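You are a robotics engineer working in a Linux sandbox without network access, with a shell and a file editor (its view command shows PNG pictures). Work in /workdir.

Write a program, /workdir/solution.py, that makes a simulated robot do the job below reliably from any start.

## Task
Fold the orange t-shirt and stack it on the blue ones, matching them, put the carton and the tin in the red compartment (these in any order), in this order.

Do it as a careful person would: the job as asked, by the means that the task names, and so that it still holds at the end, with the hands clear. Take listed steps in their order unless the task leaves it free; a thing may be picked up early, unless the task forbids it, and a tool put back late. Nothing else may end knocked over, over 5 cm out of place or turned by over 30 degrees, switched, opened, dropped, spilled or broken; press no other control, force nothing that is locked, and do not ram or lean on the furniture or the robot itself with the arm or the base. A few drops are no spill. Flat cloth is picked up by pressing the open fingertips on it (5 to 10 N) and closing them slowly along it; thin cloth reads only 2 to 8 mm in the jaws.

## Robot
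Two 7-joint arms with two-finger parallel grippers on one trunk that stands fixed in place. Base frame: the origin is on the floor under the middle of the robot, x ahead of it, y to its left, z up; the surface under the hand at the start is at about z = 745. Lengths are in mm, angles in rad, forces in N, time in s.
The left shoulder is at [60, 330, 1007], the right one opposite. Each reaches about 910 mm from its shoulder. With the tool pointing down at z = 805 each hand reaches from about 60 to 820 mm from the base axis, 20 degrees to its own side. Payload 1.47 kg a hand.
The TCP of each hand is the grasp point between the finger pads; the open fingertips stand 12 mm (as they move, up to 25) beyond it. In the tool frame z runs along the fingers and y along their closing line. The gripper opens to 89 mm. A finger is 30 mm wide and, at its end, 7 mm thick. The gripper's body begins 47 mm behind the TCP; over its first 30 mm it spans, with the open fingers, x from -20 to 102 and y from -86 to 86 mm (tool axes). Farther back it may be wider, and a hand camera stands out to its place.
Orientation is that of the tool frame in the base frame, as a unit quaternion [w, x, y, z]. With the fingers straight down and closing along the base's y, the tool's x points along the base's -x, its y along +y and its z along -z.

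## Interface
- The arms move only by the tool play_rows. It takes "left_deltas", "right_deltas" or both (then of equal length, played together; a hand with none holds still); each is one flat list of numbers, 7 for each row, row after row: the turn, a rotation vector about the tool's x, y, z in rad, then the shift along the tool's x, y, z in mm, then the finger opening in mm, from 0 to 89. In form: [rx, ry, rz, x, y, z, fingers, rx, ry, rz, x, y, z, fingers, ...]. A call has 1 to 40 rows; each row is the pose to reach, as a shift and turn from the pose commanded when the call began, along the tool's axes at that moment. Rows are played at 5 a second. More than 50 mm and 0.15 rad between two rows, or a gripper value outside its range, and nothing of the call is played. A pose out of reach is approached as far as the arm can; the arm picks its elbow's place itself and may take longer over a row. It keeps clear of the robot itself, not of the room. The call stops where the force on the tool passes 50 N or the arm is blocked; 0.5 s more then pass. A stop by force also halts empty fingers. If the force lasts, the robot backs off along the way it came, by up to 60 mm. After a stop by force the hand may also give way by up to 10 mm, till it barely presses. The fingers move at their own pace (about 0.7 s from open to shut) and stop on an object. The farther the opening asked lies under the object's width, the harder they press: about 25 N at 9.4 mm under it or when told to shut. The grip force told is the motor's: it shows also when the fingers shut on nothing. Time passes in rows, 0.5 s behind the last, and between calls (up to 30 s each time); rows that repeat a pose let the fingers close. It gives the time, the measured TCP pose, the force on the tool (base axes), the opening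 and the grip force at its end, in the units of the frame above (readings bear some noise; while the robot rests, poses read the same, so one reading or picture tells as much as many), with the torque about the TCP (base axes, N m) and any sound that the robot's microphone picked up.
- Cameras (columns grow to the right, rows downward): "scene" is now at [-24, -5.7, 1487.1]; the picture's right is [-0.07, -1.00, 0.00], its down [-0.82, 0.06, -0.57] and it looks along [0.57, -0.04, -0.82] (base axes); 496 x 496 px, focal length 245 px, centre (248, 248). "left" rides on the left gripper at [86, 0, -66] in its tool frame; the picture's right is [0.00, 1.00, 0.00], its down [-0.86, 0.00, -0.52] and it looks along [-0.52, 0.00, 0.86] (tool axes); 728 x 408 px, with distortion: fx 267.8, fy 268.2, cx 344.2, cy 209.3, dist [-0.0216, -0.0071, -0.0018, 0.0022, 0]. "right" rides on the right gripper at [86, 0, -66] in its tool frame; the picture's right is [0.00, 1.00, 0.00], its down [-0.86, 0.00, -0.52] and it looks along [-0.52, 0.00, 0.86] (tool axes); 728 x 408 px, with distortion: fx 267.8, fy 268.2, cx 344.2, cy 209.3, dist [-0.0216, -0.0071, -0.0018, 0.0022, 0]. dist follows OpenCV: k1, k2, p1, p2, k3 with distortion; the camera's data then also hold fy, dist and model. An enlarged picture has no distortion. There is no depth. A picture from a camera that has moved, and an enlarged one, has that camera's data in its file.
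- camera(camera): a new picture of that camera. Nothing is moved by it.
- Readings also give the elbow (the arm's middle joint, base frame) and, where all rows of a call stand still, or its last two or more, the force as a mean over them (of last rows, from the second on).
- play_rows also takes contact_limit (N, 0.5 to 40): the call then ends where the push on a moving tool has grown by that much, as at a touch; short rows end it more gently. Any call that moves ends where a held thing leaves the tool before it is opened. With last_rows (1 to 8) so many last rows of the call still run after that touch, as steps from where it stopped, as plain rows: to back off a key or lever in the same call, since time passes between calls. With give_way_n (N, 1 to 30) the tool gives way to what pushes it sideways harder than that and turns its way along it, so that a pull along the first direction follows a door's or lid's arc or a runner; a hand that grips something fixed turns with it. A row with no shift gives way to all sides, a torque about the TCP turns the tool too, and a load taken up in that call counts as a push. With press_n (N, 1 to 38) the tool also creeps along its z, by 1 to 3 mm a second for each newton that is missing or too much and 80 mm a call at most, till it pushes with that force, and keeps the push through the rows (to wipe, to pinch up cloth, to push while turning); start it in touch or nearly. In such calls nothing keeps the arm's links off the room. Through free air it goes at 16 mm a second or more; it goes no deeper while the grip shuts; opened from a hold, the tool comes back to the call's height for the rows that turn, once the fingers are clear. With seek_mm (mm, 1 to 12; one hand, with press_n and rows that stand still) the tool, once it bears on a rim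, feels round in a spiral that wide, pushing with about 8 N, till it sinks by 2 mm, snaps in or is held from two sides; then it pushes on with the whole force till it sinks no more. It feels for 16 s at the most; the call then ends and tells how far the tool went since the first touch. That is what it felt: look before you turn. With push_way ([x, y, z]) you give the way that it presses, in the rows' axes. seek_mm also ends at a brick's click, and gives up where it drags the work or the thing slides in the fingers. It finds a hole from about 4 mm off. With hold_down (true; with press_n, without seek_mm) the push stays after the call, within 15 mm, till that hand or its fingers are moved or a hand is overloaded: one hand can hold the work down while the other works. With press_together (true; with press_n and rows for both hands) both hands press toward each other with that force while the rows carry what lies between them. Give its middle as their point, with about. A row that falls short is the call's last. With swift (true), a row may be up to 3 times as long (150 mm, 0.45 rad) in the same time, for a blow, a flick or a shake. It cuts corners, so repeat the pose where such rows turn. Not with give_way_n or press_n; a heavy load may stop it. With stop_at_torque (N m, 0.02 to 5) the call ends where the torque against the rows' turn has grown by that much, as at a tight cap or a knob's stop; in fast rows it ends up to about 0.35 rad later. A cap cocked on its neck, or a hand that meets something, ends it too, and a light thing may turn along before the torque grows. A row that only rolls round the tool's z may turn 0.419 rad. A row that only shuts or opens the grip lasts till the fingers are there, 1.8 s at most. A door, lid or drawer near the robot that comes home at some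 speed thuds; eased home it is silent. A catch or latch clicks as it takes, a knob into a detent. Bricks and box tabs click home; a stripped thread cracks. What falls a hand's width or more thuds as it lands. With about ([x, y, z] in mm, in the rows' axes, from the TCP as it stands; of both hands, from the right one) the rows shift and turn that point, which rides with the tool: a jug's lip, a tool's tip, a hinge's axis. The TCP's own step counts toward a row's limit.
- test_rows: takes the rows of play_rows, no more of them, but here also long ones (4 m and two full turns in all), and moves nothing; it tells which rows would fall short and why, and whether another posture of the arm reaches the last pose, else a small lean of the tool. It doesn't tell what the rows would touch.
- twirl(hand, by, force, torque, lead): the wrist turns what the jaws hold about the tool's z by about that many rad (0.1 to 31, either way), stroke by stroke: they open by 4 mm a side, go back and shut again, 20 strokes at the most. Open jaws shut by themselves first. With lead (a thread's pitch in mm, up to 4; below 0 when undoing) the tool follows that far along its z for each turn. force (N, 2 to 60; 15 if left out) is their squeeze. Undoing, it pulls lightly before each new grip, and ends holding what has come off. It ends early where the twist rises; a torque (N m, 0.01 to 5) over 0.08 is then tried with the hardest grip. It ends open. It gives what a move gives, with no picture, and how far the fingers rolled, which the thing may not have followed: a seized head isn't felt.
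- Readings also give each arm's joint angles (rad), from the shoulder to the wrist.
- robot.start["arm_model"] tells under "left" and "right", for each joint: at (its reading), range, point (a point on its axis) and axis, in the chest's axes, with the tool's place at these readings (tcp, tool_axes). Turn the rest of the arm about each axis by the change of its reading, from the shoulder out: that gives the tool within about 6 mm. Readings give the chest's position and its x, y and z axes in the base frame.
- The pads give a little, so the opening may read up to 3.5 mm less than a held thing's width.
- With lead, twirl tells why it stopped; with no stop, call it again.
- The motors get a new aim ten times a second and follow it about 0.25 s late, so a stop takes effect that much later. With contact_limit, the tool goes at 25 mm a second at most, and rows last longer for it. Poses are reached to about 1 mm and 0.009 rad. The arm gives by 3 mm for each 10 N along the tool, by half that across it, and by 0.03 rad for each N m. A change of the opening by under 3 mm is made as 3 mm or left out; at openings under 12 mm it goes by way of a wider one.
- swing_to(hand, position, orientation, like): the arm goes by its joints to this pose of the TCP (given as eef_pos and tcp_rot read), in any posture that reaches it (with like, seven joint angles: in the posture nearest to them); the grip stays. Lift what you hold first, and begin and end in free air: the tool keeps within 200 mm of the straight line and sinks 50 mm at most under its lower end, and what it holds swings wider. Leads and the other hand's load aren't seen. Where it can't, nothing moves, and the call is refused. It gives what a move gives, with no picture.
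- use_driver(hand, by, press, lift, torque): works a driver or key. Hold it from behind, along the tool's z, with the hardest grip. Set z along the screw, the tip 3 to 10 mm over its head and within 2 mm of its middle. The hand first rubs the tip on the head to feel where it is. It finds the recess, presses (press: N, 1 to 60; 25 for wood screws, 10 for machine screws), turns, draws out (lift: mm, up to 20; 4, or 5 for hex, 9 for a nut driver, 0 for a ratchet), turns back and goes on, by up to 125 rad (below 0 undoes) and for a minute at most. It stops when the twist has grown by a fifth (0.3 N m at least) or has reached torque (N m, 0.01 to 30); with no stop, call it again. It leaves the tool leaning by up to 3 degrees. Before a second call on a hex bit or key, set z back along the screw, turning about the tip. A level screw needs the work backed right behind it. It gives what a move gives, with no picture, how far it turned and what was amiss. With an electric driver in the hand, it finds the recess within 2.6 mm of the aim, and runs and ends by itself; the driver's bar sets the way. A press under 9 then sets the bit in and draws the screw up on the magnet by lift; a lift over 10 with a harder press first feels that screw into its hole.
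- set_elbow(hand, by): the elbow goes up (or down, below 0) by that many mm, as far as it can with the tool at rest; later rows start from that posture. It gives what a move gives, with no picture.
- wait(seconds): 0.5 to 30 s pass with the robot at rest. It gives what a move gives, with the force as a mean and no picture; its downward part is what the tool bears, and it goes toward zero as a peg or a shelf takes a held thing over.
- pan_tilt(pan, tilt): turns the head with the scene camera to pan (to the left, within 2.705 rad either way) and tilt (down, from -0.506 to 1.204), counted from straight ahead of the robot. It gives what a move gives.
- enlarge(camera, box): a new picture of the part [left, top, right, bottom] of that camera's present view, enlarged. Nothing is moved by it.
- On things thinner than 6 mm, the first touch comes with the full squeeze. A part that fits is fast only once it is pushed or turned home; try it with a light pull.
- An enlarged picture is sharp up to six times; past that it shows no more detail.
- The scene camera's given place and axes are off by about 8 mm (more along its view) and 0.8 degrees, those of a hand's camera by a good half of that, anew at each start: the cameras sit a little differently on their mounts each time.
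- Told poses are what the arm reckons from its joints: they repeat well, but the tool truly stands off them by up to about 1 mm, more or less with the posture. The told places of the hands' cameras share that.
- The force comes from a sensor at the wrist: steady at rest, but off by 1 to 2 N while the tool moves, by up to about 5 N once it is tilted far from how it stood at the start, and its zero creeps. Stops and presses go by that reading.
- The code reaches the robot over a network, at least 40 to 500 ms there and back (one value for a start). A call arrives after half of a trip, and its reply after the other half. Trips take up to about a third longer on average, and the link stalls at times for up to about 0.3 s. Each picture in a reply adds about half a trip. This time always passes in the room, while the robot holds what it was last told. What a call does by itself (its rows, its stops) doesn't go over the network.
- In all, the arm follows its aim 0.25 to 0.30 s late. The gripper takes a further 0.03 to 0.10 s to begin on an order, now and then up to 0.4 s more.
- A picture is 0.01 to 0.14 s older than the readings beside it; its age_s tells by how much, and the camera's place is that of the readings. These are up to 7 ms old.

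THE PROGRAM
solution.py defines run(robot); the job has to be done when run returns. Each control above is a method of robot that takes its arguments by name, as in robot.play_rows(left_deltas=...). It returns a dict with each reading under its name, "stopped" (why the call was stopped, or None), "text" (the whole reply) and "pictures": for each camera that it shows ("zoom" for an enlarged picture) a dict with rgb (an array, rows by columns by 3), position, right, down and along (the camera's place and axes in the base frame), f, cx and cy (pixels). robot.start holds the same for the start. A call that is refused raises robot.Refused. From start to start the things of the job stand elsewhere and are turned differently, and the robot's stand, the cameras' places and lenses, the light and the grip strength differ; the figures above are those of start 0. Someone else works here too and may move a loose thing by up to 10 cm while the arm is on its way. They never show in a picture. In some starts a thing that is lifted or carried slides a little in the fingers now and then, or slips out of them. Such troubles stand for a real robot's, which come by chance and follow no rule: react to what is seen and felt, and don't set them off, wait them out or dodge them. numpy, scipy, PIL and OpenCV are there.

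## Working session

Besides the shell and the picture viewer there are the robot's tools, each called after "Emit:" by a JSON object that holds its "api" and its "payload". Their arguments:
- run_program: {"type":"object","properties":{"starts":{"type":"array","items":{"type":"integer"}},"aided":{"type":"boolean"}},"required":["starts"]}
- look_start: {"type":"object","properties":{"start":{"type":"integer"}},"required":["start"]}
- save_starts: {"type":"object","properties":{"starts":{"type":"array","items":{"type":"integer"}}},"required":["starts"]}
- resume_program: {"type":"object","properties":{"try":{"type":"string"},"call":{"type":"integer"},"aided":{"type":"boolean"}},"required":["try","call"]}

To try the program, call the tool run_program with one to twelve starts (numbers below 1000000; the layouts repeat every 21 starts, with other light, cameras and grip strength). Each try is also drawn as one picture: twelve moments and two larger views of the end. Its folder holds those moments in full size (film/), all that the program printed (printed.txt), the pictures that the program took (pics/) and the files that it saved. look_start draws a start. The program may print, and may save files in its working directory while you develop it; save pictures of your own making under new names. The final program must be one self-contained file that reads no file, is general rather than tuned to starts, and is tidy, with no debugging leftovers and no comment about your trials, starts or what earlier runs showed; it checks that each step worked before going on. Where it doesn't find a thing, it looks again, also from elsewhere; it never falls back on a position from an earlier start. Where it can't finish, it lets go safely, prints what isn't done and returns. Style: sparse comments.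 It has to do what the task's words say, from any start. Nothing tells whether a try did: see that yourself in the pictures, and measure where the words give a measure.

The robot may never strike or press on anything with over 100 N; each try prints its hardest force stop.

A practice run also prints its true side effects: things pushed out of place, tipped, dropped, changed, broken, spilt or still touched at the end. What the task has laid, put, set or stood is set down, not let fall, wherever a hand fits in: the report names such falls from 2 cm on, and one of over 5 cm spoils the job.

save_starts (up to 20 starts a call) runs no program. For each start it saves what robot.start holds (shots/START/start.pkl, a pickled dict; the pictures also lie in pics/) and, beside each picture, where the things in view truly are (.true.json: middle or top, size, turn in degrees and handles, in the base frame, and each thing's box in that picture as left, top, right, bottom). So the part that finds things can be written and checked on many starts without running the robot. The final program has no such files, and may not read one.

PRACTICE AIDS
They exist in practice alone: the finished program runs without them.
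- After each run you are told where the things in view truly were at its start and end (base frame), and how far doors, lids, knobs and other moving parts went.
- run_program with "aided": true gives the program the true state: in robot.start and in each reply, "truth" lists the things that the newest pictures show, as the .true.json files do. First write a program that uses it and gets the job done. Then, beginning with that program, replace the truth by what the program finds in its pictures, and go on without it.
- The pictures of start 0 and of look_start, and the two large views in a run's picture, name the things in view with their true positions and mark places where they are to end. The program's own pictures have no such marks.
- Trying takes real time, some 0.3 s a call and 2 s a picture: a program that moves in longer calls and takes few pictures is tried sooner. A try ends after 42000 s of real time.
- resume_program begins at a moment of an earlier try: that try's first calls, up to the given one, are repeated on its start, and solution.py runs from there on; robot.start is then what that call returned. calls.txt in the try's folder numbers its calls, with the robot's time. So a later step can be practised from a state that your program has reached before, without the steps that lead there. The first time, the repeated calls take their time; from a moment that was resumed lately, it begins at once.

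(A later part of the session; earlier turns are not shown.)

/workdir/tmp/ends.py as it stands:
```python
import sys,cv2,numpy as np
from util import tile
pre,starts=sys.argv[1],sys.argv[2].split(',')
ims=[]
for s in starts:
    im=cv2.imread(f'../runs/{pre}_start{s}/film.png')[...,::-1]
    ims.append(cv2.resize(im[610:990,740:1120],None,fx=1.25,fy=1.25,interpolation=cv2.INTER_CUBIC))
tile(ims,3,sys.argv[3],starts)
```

Emit:
{"api": "run_program", "payload": {"starts": [221,242,225,212,226,213,214,215,216,217,218,219], "aided": false}}

```text
start 221: the program ran to its end; ended at 727 s after 329 calls; force stops 0; side effects: none; picture: runs/023_start221/film.png
truly, at the start (base frame, mm): orange t-shirt middle [628.0, 411.0, 777.0], its own corners (two of the hem, then the upper outer ends) [[551.0, 431.0, 746.0], [622.0, 416.0, 746.0], [645.0, 302.0, 746.0], [599.0, 501.0, 746.0]], the middle of its top edge [701.0, 364.0, 750.0], 20% lying open; carton middle [382.0, 339.0, 757.0], turned 6.0 degrees; red compartment top [573.0, -365.0, 750.0], turned -86.0 degrees; tin middle [295.0, 352.0, 758.0], turned -58.0 degrees; folded blue t-shirt middle [394.0, -377.0, 781.0], turned -86.0 degrees
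truly, at the end (base frame, mm): orange t-shirt middle [375.0, -378.0, 805.0], its own corners (two of the hem, then the upper outer ends) [[453.0, -368.0, 808.0], [453.0, -390.0, 808.0], [376.0, -396.0, 802.0], [433.0, -412.0, 817.0]], the middle of its top edge [480.0, -385.0, 793.0], 26% lying open; carton middle [562.0, -315.0, 762.0], turned 94.0 degrees; red compartment top [574.0, -365.0, 750.0], turned -86.0 degrees; tin middle [571.0, -426.0, 763.0], turned -43.0 degrees; folded blue t-shirt middle [395.0, -377.0, 781.0], turned -86.0 degrees; gift tray middle [441.0, -374.0, 756.0], turned -86.0 degrees; folded blue t-shirt middle [402.0, -375.0, 760.0], turned -86.0 degrees
Starting over with the t-shirt: the second side is not folded neatly

start 242: the program ran to its end; ended at 511 s after 223 calls; force stops 0; side effects: none; picture: runs/023_start242/film.png
truly, at the start (base frame, mm): orange t-shirt middle [627.0, 411.0, 777.0], its own corners (two of the hem, then the upper outer ends) [[551.0, 431.0, 746.0], [622.0, 417.0, 746.0], [645.0, 302.0, 746.0], [599.0, 501.0, 746.0]], the middle of its top edge [701.0, 364.0, 750.0], 20% lying open; carton middle [382.0, 340.0, 757.0], turned 6.0 degrees; red compartment top [574.0, -364.0, 750.0], turned -86.0 degrees; tin middle [294.0, 352.0, 758.0], turned -58.0 degrees; folded blue t-shirt middle [394.0, -377.0, 781.0], turned -86.0 degrees
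truly, at the end (base frame, mm): orange t-shirt middle [397.0, -382.0, 805.0], its own corners (two of the hem, then the upper outer ends) [[460.0, -377.0, 805.0], [469.0, -400.0, 803.0], [451.0, -372.0, 800.0], [467.0, -412.0, 808.0]], the middle of its top edge [502.0, -370.0, 794.0], 28% lying open; carton middle [575.0, -318.0, 762.0], turned 94.0 degrees; red compartment top [577.0, -367.0, 750.0], turned -86.0 degrees; tin middle [583.0, -429.0, 763.0], turned -44.0 degrees; folded blue t-shirt middle [397.0, -379.0, 781.0], turned -86.0 degrees; gift tray middle [443.0, -376.0, 756.0], turned -86.0 degrees; folded blue t-shirt middle [404.0, -377.0, 760.0], turned -86.0 degrees

start 225: the program ran to its end; ended at 492 s after 219 calls; force stops 0; side effects: none; picture: runs/023_start225/film.png
truly, at the start (base frame, mm): orange t-shirt middle [672.0, 324.0, 777.0], its own corners (two of the hem, then the upper outer ends) [[593.0, 328.0, 746.0], [666.0, 328.0, 746.0], [711.0, 220.0, 746.0], [625.0, 406.0, 746.0]], the middle of its top edge [753.0, 293.0, 750.0], 20% lying open; carton middle [431.0, 331.0, 757.0], turned -17.0 degrees; red compartment top [562.0, -391.0, 750.0], turned -93.0 degrees; tin middle [328.0, 305.0, 758.0], turned -105.0 degrees
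truly, at the end (base frame, mm): orange t-shirt middle [371.0, -387.0, 806.0], its own corners (two of the hem, then the upper outer ends) [[422.0, -394.0, 814.0], [449.0, -414.0, 804.0], [387.0, -435.0, 801.0], [429.0, -434.0, 817.0]], the middle of its top edge [474.0, -392.0, 793.0], 26% lying open; carton middle [557.0, -339.0, 762.0], turned -93.0 degrees; red compartment top [566.0, -392.0, 750.0], turned -93.0 degrees; tin middle [552.0, -451.0, 763.0], turned -121.0 degrees; folded blue t-shirt middle [387.0, -381.0, 781.0], turned -93.0 degrees; gift tray middle [433.0, -384.0, 756.0], turned -93.0 degrees; folded blue t-shirt middle [391.0, -385.0, 760.0], turned -93.0 degrees

start 212: the program ran to its end; ended at 506 s after 235 calls; force stops 0; side effects: none; picture: runs/023_start212/film.png
truly, at the start (base frame, mm): orange t-shirt middle [735.0, 321.0, 777.0], its own corners (two of the hem, then the upper outer ends) [[658.0, 304.0, 746.0], [728.0, 323.0, 746.0], [800.0, 231.0, 746.0], [669.0, 388.0, 746.0]], the middle of its top edge [822.0, 311.0, 750.0], 21% lying open; carton middle [470.0, 251.0, 757.0], turned -170.0 degrees; red compartment top [607.0, -425.0, 750.0], turned -90.0 degrees; tin middle [384.0, 328.0, 758.0], turned -70.0 degrees
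truly, at the end (base frame, mm): orange t-shirt middle [429.0, -420.0, 805.0], its own corners (two of the hem, then the upper outer ends) [[508.0, -393.0, 800.0], [502.0, -462.0, 798.0], [454.0, -453.0, 799.0], [477.0, -468.0, 816.0]], the middle of its top edge [534.0, -412.0, 793.0], 28% lying open; carton middle [610.0, -369.0, 762.0], turned -92.0 degrees; red compartment top [608.0, -423.0, 750.0], turned -90.0 degrees; tin middle [612.0, -481.0, 763.0], turned -22.0 degrees; folded blue t-shirt middle [428.0, -422.0, 781.0], turned -90.0 degrees; gift tray middle [474.0, -422.0, 756.0], turned -90.0 degrees; folded blue t-shirt middle [433.0, -423.0, 760.0], turned -90.0 degrees

start 226: the program ran to its end; ended at 524 s after 222 calls; force stops 0; side effects: none; picture: runs/023_start226/film.png
truly, at the start (base frame, mm): orange t-shirt middle [729.0, 184.0, 777.0], its own corners (two of the hem, then the upper outer ends) [[655.0, 153.0, 746.0], [721.0, 185.0, 746.0], [809.0, 108.0, 746.0], [651.0, 238.0, 746.0]], the middle of its top edge [815.0, 191.0, 750.0], 21% lying open; carton middle [525.0, 166.0, 757.0], turned -166.0 degrees; red compartment top [670.0, -550.0, 750.0], turned -79.0 degrees; tin middle [420.0, 148.0, 758.0], turned -101.0 degrees
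truly, at the end (base frame, mm): orange t-shirt middle [485.0, -599.0, 804.0], its own corners (two of the hem, then the upper outer ends) [[545.0, -558.0, 807.0], [548.0, -649.0, 800.0], [510.0, -564.0, 805.0], [539.0, -631.0, 814.0]], the middle of its top edge [591.0, -576.0, 793.0], 29% lying open; carton middle [651.0, -510.0, 762.0], turned -79.0 degrees; red compartment top [672.0, -555.0, 750.0], turned -79.0 degrees; tin middle [675.0, -621.0, 763.0], turned 135.0 degrees; folded blue t-shirt middle [495.0, -588.0, 781.0], turned -79.0 degrees; folded blue t-shirt middle [501.0, -583.0, 760.0], turned -79.0 degrees; gift tray middle [540.0, -580.0, 756.0], turned -79.0 degrees

start 213: the program ran to its end; ended at 2260 s after 840 calls; force stops 0; side effects: none; picture: runs/023_start213/film.png
truly, at the start (base frame, mm): orange t-shirt middle [693.0, 149.0, 777.0], its own corners (two of the hem, then the upper outer ends) [[618.0, 124.0, 746.0], [686.0, 151.0, 746.0], [767.0, 67.0, 746.0], [620.0, 209.0, 746.0]], the middle of its top edge [780.0, 150.0, 750.0], 20% lying open; carton middle [381.0, 123.0, 757.0], turned -125.0 degrees; red compartment top [566.0, -589.0, 750.0], turned -94.0 degrees; tin middle [294.0, 145.0, 758.0], turned -98.0 degrees; folded blue t-shirt middle [386.0, -576.0, 781.0], turned -94.0 degrees
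truly, at the end (base frame, mm): orange t-shirt middle [385.0, -574.0, 805.0], its own corners (two of the hem, then the upper outer ends) [[443.0, -534.0, 809.0], [448.0, -587.0, 806.0], [427.0, -568.0, 796.0], [434.0, -631.0, 815.0]], the middle of its top edge [491.0, -577.0, 795.0], 28% lying open; carton middle [577.0, -534.0, 762.0], turned -94.0 degrees; red compartment top [567.0, -588.0, 750.0], turned -94.0 degrees; tin middle [570.0, -646.0, 763.0], turned -103.0 degrees; folded blue t-shirt middle [388.0, -574.0, 781.0], turned -94.0 degrees; gift tray middle [434.0, -578.0, 756.0], turned -94.0 degrees; folded blue t-shirt middle [392.0, -579.0, 760.0], turned -94.0 degrees
Starting over with the t-shirt: the t-shirt came unfolded
The t-shirt does not match the pile closely.
Starting over with the t-shirt: the t-shirt does not lie flat
The t-shirt does not match the pile closely.
Starting over with the t-shirt: the cloth could not be pinched up

start 214: the program ran to its end; ended at 483 s after 221 calls; force stops 0; side effects: none; picture: runs/023_start214/film.png
truly, at the start (base frame, mm): orange t-shirt middle [694.0, 264.0, 777.0], its own corners (two of the hem, then the upper outer ends) [[615.0, 260.0, 746.0], [687.0, 268.0, 746.0], [743.0, 165.0, 746.0], [639.0, 342.0, 746.0]], the middle of its top edge [778.0, 241.0, 750.0], 21% lying open; carton middle [505.0, 174.0, 757.0], turned 158.0 degrees; red compartment top [670.0, -536.0, 750.0], turned -92.0 degrees; tin middle [373.0, 223.0, 758.0], turned -80.0 degrees
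truly, at the end (base frame, mm): orange t-shirt middle [476.0, -538.0, 805.0], its own corners (two of the hem, then the upper outer ends) [[539.0, -538.0, 802.0], [555.0, -564.0, 799.0], [515.0, -551.0, 797.0], [532.0, -591.0, 807.0]], the middle of its top edge [581.0, -525.0, 794.0], 25% lying open; carton middle [662.0, -488.0, 762.0], turned 88.0 degrees; red compartment top [669.0, -538.0, 750.0], turned -92.0 degrees; tin middle [661.0, -601.0, 763.0], turned -81.0 degrees; folded blue t-shirt middle [489.0, -534.0, 781.0], turned -92.0 degrees; folded blue t-shirt middle [494.0, -536.0, 760.0], turned -92.0 degrees; gift tray middle [535.0, -535.0, 756.0], turned -92.0 degrees

start 215: the program ran to its end; ended at 443 s after 219 calls; force stops 0; side effects: none; picture: runs/023_start215/film.png
truly, at the start (base frame, mm): orange t-shirt middle [663.0, 222.0, 777.0], its own corners (two of the hem, then the upper outer ends) [[588.0, 248.0, 746.0], [658.0, 227.0, 746.0], [671.0, 111.0, 746.0], [642.0, 314.0, 746.0]], the middle of its top edge [732.0, 169.0, 750.0], 20% lying open; carton middle [435.0, 224.0, 757.0], turned 93.0 degrees; red compartment top [570.0, -489.0, 750.0], turned -92.0 degrees; tin middle [283.0, 269.0, 758.0], turned -94.0 degrees
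truly, at the end (base frame, mm): orange t-shirt middle [394.0, -469.0, 804.0], its own corners (two of the hem, then the upper outer ends) [[455.0, -477.0, 798.0], [456.0, -519.0, 802.0], [446.0, -449.0, 801.0], [467.0, -502.0, 808.0]], the middle of its top edge [500.0, -476.0, 793.0], 29% lying open; carton middle [571.0, -419.0, 762.0], turned 87.0 degrees; red compartment top [575.0, -480.0, 750.0], turned -92.0 degrees; tin middle [570.0, -532.0, 763.0], turned -96.0 degrees; folded blue t-shirt middle [395.0, -473.0, 781.0], turned -92.0 degrees; gift tray middle [441.0, -475.0, 756.0], turned -92.0 degrees; folded blue t-shirt middle [400.0, -476.0, 760.0], turned -92.0 degrees

start 216: the program ran to its end; ended at 448 s after 217 calls; force stops 0; side effects: none; picture: runs/023_start216/film.png
truly, at the start (base frame, mm): orange t-shirt middle [653.0, 277.0, 777.0], its own corners (two of the hem, then the upper outer ends) [[577.0, 300.0, 746.0], [648.0, 282.0, 746.0], [666.0, 167.0, 746.0], [627.0, 368.0, 746.0]], the middle of its top edge [724.0, 227.0, 750.0], 20% lying open; carton middle [432.0, 264.0, 757.0], turned -21.0 degrees; red compartment top [571.0, -477.0, 750.0], turned -91.0 degrees; tin middle [334.0, 256.0, 758.0], turned -97.0 degrees
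truly, at the end (base frame, mm): orange t-shirt middle [393.0, -472.0, 805.0], its own corners (two of the hem, then the upper outer ends) [[470.0, -456.0, 801.0], [476.0, -502.0, 803.0], [397.0, -507.0, 803.0], [447.0, -504.0, 818.0]], the middle of its top edge [497.0, -471.0, 794.0], 27% lying open; carton middle [573.0, -427.0, 762.0], turned -91.0 degrees; red compartment top [576.0, -478.0, 750.0], turned -91.0 degrees; tin middle [573.0, -539.0, 763.0], turned -76.0 degrees; folded blue t-shirt middle [396.0, -476.0, 781.0], turned -91.0 degrees; gift tray middle [442.0, -477.0, 756.0], turned -91.0 degrees; folded blue t-shirt middle [401.0, -478.0, 760.0], turned -91.0 degrees

start 217: the program ran to its end; ended at 468 s after 219 calls; force stops 0; side effects: none; picture: runs/023_start217/film.png
truly, at the start (base frame, mm): orange t-shirt middle [723.0, 288.0, 777.0], its own corners (two of the hem, then the upper outer ends) [[644.0, 277.0, 746.0], [716.0, 291.0, 746.0], [780.0, 193.0, 746.0], [662.0, 360.0, 746.0]], the middle of its top edge [809.0, 272.0, 750.0], 20% lying open; carton middle [486.0, 326.0, 757.0], turned -70.0 degrees; red compartment top [611.0, -451.0, 750.0], turned -99.0 degrees; tin middle [377.0, 308.0, 758.0], turned -98.0 degrees; folded blue t-shirt middle [433.0, -423.0, 781.0], turned -99.0 degrees; folded blue t-shirt middle [437.0, -431.0, 760.0], turned -99.0 degrees
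truly, at the end (base frame, mm): orange t-shirt middle [429.0, -425.0, 804.0], its own corners (two of the hem, then the upper outer ends) [[517.0, -417.0, 806.0], [513.0, -484.0, 799.0], [463.0, -427.0, 809.0], [467.0, -482.0, 813.0]], the middle of its top edge [530.0, -430.0, 796.0], 26% lying open; carton middle [619.0, -396.0, 762.0], turned -99.0 degrees; red compartment top [612.0, -450.0, 750.0], turned -99.0 degrees; tin middle [603.0, -508.0, 763.0], turned -114.0 degrees; folded blue t-shirt middle [434.0, -421.0, 781.0], turned -99.0 degrees; gift tray middle [479.0, -429.0, 756.0], turned -99.0 degrees; folded blue t-shirt middle [438.0, -430.0, 760.0], turned -99.0 degrees

start 218: the program ran to its end; ended at 423 s after 224 calls; force stops 0; side effects: none; picture: runs/023_start218/film.png
truly, at the start (base frame, mm): orange t-shirt middle [703.0, 184.0, 777.0], its own corners (two of the hem, then the upper outer ends) [[624.0, 172.0, 746.0], [696.0, 187.0, 746.0], [761.0, 90.0, 746.0], [641.0, 256.0, 746.0]], the middle of its top edge [789.0, 169.0, 750.0], 21% lying open; carton middle [437.0, 217.0, 757.0], turned 93.0 degrees; red compartment top [634.0, -534.0, 750.0], turned -91.0 degrees; tin middle [358.0, 211.0, 758.0], turned -62.0 degrees
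truly, at the end (base frame, mm): orange t-shirt middle [446.0, -535.0, 804.0], its own corners (two of the hem, then the upper outer ends) [[520.0, -508.0, 803.0], [532.0, -582.0, 799.0], [462.0, -564.0, 796.0], [507.0, -579.0, 807.0]], the middle of its top edge [555.0, -529.0, 793.0], 28% lying open; carton middle [628.0, -483.0, 762.0], turned 89.0 degrees; red compartment top [635.0, -534.0, 750.0], turned -91.0 degrees; tin middle [629.0, -595.0, 763.0], turned -64.0 degrees; folded blue t-shirt middle [455.0, -531.0, 781.0], turned -91.0 degrees; gift tray middle [501.0, -532.0, 756.0], turned -91.0 degrees; folded blue t-shirt middle [460.0, -532.0, 760.0], turned -91.0 degrees

start 219: the program ran to its end; ended at 482 s after 224 calls; force stops 0; side effects: none; picture: runs/023_start219/film.png
truly, at the start (base frame, mm): orange t-shirt middle [698.0, 376.0, 777.0], its own corners (two of the hem, then the upper outer ends) [[627.0, 339.0, 746.0], [690.0, 376.0, 746.0], [783.0, 306.0, 746.0], [616.0, 424.0, 746.0]], the middle of its top edge [784.0, 389.0, 750.0], 20% lying open; carton middle [442.0, 365.0, 757.0], turned -70.0 degrees; red compartment top [628.0, -432.0, 750.0], turned -91.0 degrees; tin middle [312.0, 289.0, 758.0], turned -107.0 degrees
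truly, at the end (base frame, mm): orange t-shirt middle [436.0, -450.0, 806.0], its own corners (two of the hem, then the upper outer ends) [[495.0, -445.0, 812.0], [506.0, -477.0, 800.0], [465.0, -470.0, 801.0], [494.0, -504.0, 808.0]], the middle of its top edge [545.0, -440.0, 793.0], 25% lying open; carton middle [629.0, -390.0, 762.0], turned -89.0 degrees; red compartment top [630.0, -437.0, 750.0], turned -90.0 degrees; tin middle [632.0, -502.0, 763.0], turned -107.0 degrees; folded blue t-shirt middle [450.0, -438.0, 781.0], turned -90.0 degrees; gift tray middle [496.0, -438.0, 756.0], turned -90.0 degrees; folded blue t-shirt middle [455.0, -439.0, 760.0], turned -90.0 degrees
```

```bash
cd /workdir/tmp && cmp ../solution.py ../dev/tidy_4.py && python neat.py 023 221,242,225,212,226,213,214,215,216,217,218,219 2>&1 | cut -c1-150; cp o.png o1.png; python ends.py 023 221,242,225,212,226,213,214,215,216,217,218,219 e1.png; cat ../runs/023_start213/printed.txt
```

```text
221 264 edges L+3 R-2 T-18 B+5 size +0 -12 fill 0.89 out 6 1 collar -14 turn -1 crease 0.058
242 145 edges L+6 R+14 T+5 B-5 size +21 +0 fill 0.86 out 4 7 collar +1 turn +2 crease 0.050
225 143 edges L-2 R+4 T-9 B+4 size +1 -5 fill 0.87 out 10 3 collar -5 turn +0 crease 0.044
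212 159 edges L+15 R+8 T+8 B-6 size +23 +1 fill 0.87 out 9 5 collar +5 turn +0 crease 0.039
226 147 edges L+0 R+18 T-1 B+1 size +14 +0 fill 0.89 out 0 4 collar +5 turn -1 crease 0.042
 (213 152 edges L+14 R+36 T+1 B+0 size +50 -1 fill 0.82 out 9 18 collar +20 turn +1 crease 0.045)
 (213 158 edges L+14 R+36 T+0 B+2 size +50 +1 fill 0.81 out 11 19 collar +22 turn +1 crease 0.044)
 (213 164 edges L+14 R+36 T+1 B+0 size +50 -1 fill 0.82 out 10 18 collar +22 turn +1 crease 0.045)
 (213 308 edges L+9 R+20 T+0 B+0 size +29 -4 fill 0.87 out 5 15 collar +11 turn +3 crease 0.038)
 (213 569 edges L+1 R+27 T+2 B+3 size +30 +2 fill 0.84 out 1 19 collar +7 turn +1 crease 0.042)
213 794 edges L+8 R+2 T+3 B-1 size +10 +3 fill 0.92 out 4 0 collar +0 turn +0 crease 0.038
214 144 edges L-2 R+0 T+4 B+3 size -2 +7 fill 0.85 out 3 6 collar +19 turn +2 crease 0.059
215 143 edges L+13 R+9 T+8 B-6 size +22 +1 fill 0.87 out 12 5 collar -2 turn -1 crease 0.042
216 143 edges L+13 R-4 T+4 B-7 size +7 -3 fill 0.91 out 4 0 collar -4 turn +1 crease 0.036
217 144 edges L-2 R+10 T+7 B-3 size +9 +2 fill 0.86 out 4 9 collar +95 turn +1 crease 0.054
218 146 edges L+3 R+4 T+2 B-1 size +6 +1 fill 0.89 out 7 1 collar +3 turn +0 crease 0.047
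219 144 edges L-7 R+5 T+0 B+4 size -3 +4 fill 0.88 out 6 4 collar +7 turn +1 crease 0.055
Starting over with the t-shirt: the t-shirt came unfolded
The t-shirt does not match the pile closely.
Starting over with the t-shirt: the t-shirt does not lie flat
The t-shirt does not match the pile closely.
Starting over with the t-shirt: the cloth could not be pinched up
```

View /workdir/tmp/o1.png

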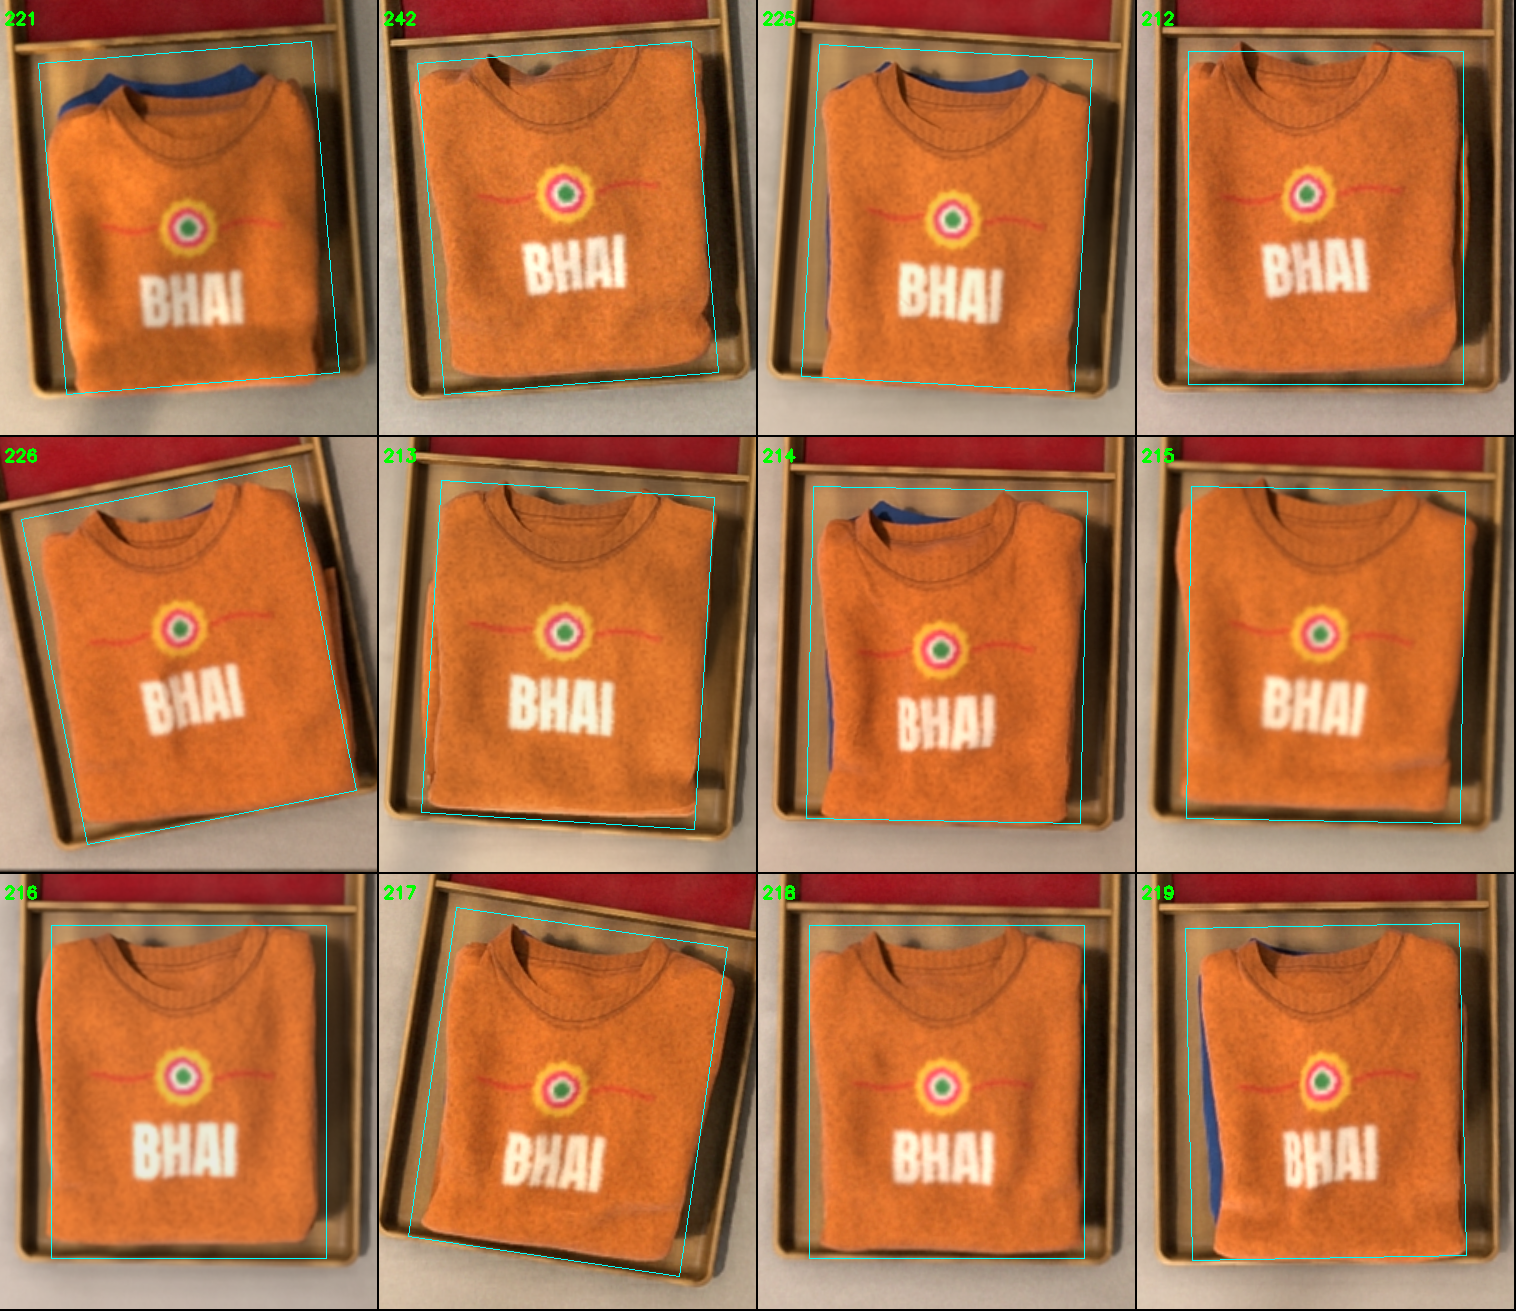

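View /workdir/tmp/e1.png

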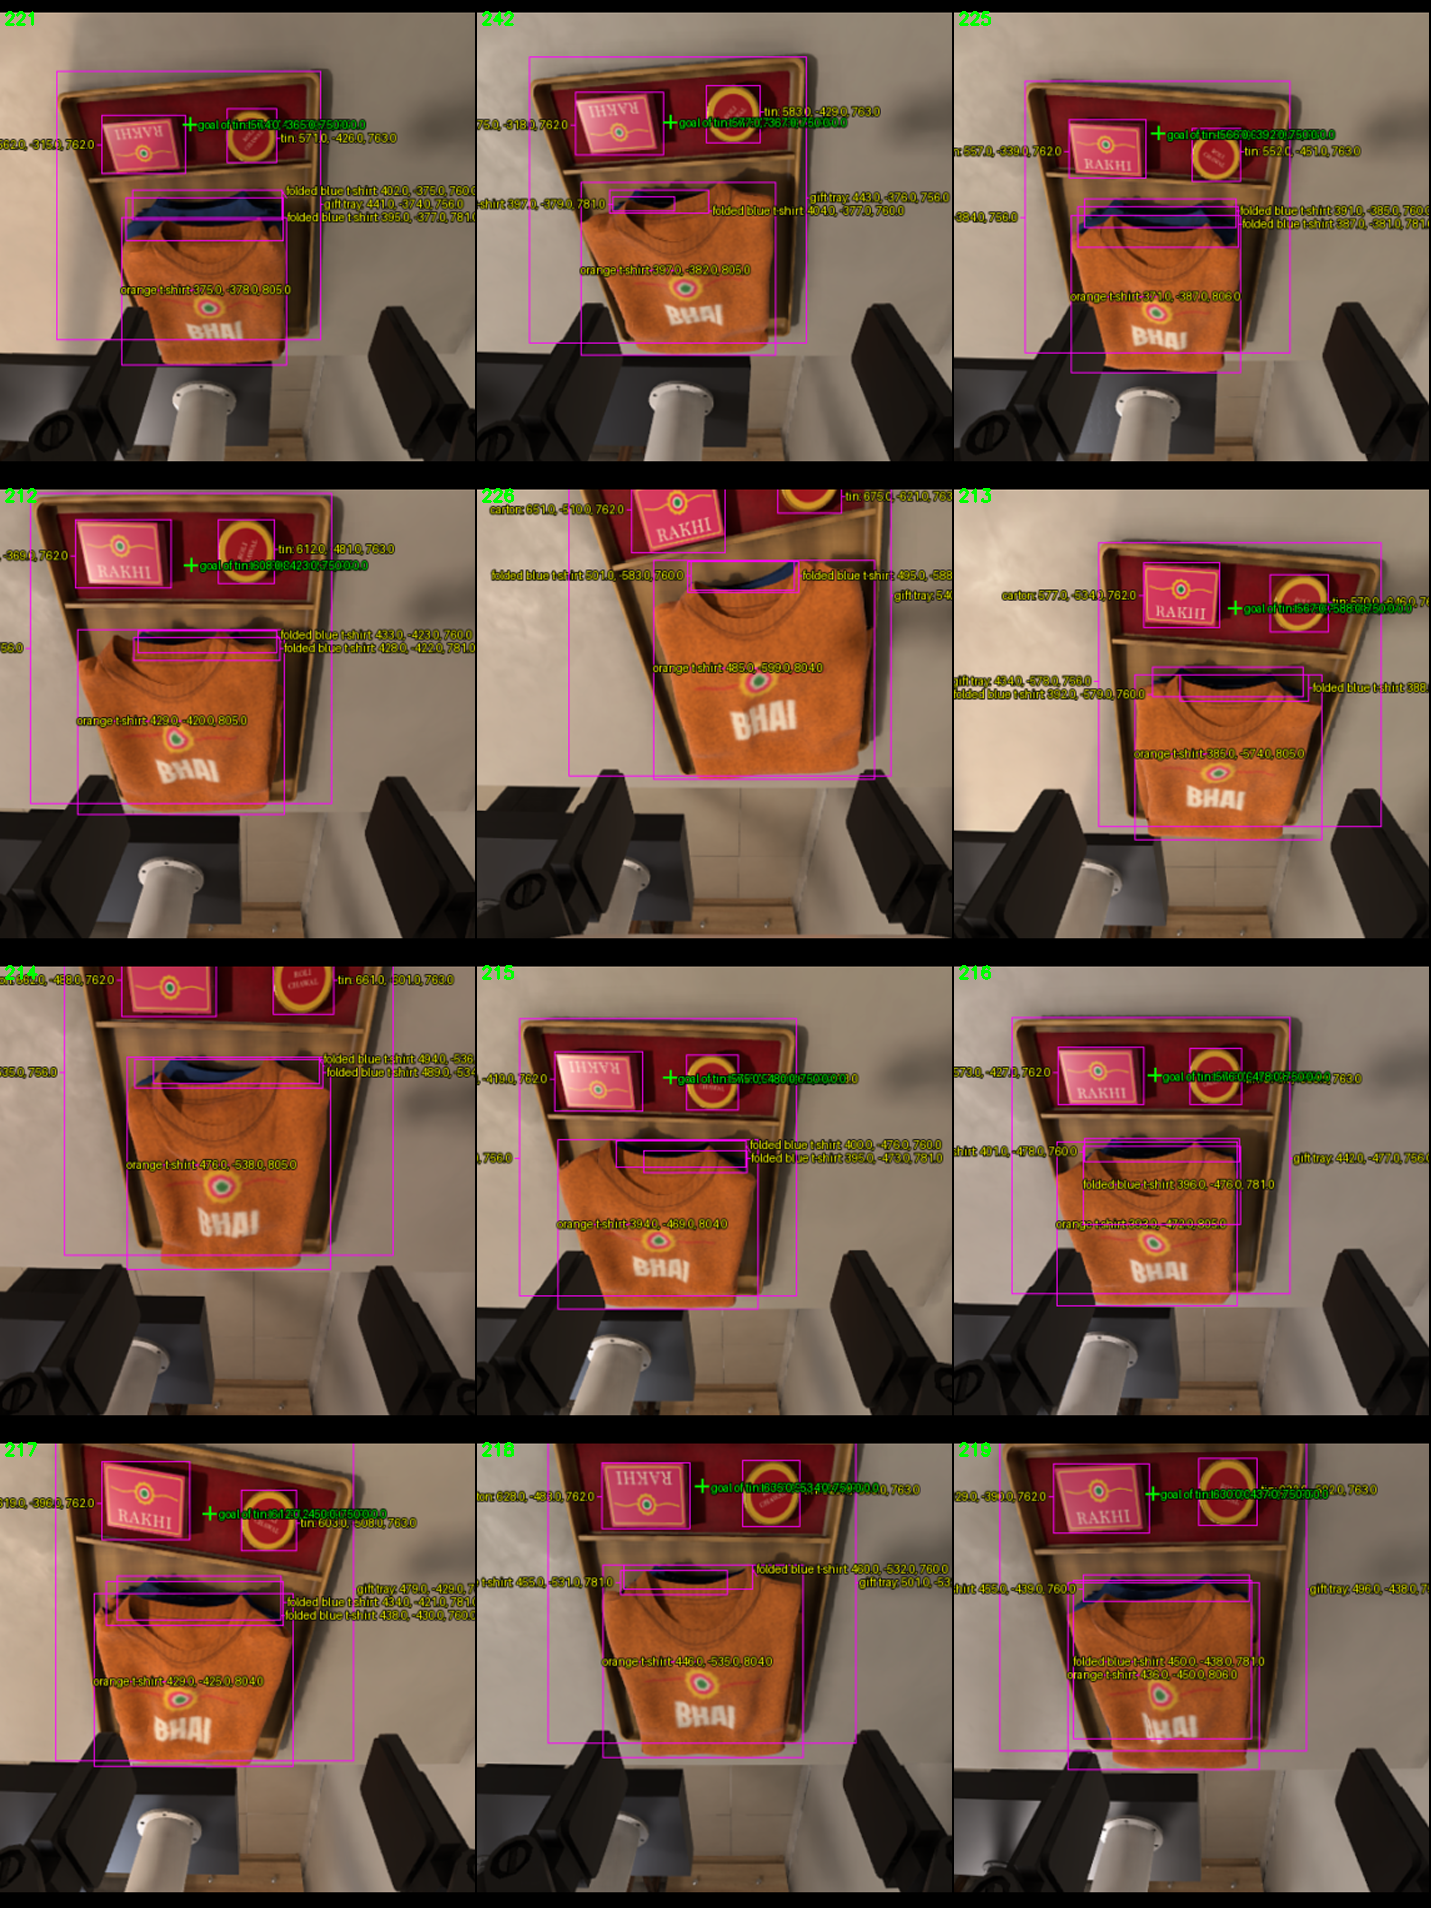

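View /workdir/runs/023_start213/film.png

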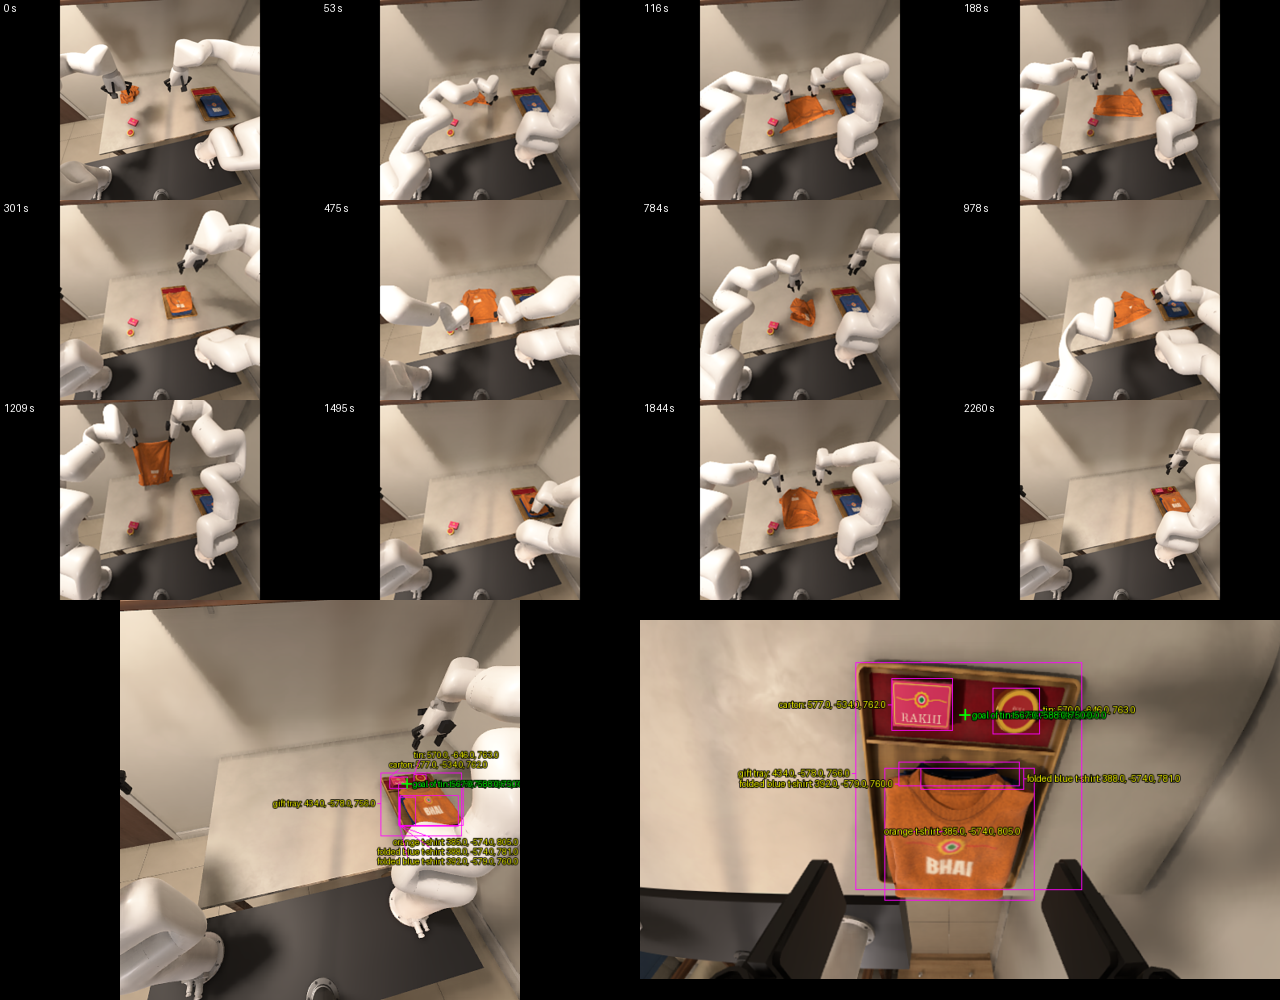

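```bash
cd /workdir/tmp && cat > t023.json <<'E'
{"221":[[573,-365],[574,-365],[395,-377],-86,[571,-426]],
"242":[[574,-364],[577,-367],[397,-379],-86,[583,-429]],
"225":[[562,-391],[566,-392],[387,-381],-93,[552,-451]],
"212":[[607,-425],[608,-423],[428,-422],-90,[612,-481]],
"226":[[670,-550],[672,-555],[495,-588],-79,[675,-621]],
"213":[[566,-589],[567,-588],[388,-574],-94,[570,-646]],
"214":[[670,-536],[669,-538],[489,-534],-92,[661,-601]],
"215":[[570,-489],[575,-480],[395,-473],-92,[570,-532]],
"216":[[571,-477],[576,-478],[396,-476],-91,[573,-539]],
"217":[[611,-451],[612,-450],[434,-421],-99,[603,-508]],
"218":[[634,-534],[635,-534],[455,-531],-91,[629,-595]],
"219":[[628,-432],[630,-437],[450,-438],-90,[632,-502]]}
E
python meas.py t023.json 023; ls ../runs/023_start221; sed -n 1,6p ../runs/023_start221/calls.txt | cut -c1-250; for s in 221 242 225 212 226 213 214 215 216 217 218 219; do echo $s $(grep -ciE "left the tool" ../runs/023_start$s/calls.txt) $(grep -ciE "thud|sound" ../runs/023_start$s/calls.txt) $(grep -ciE "refused" ../runs/023_start$s/calls.txt) $(grep -ciE "stop" ../runs/023_start$s/calls.txt); done
```

```text
calls.txt
film
film.png
pics
printed.txt
solution.py
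1 4.1 s swing_to
2 7.2 s swing_to
3 9.0 s swing_to
4 11.3 s swing_to
5 13.9 s play_rows
6 13.9 s enlarge
221 0 0 0 0
242 0 0 0 0
225 0 0 0 0
212 0 0 0 0
226 0 0 0 0
213 0 0 0 0
214 0 0 0 0
215 0 0 0 0
216 0 0 0 0
217 0 0 0 0
218 0 0 0 0
219 0 0 0 0
```

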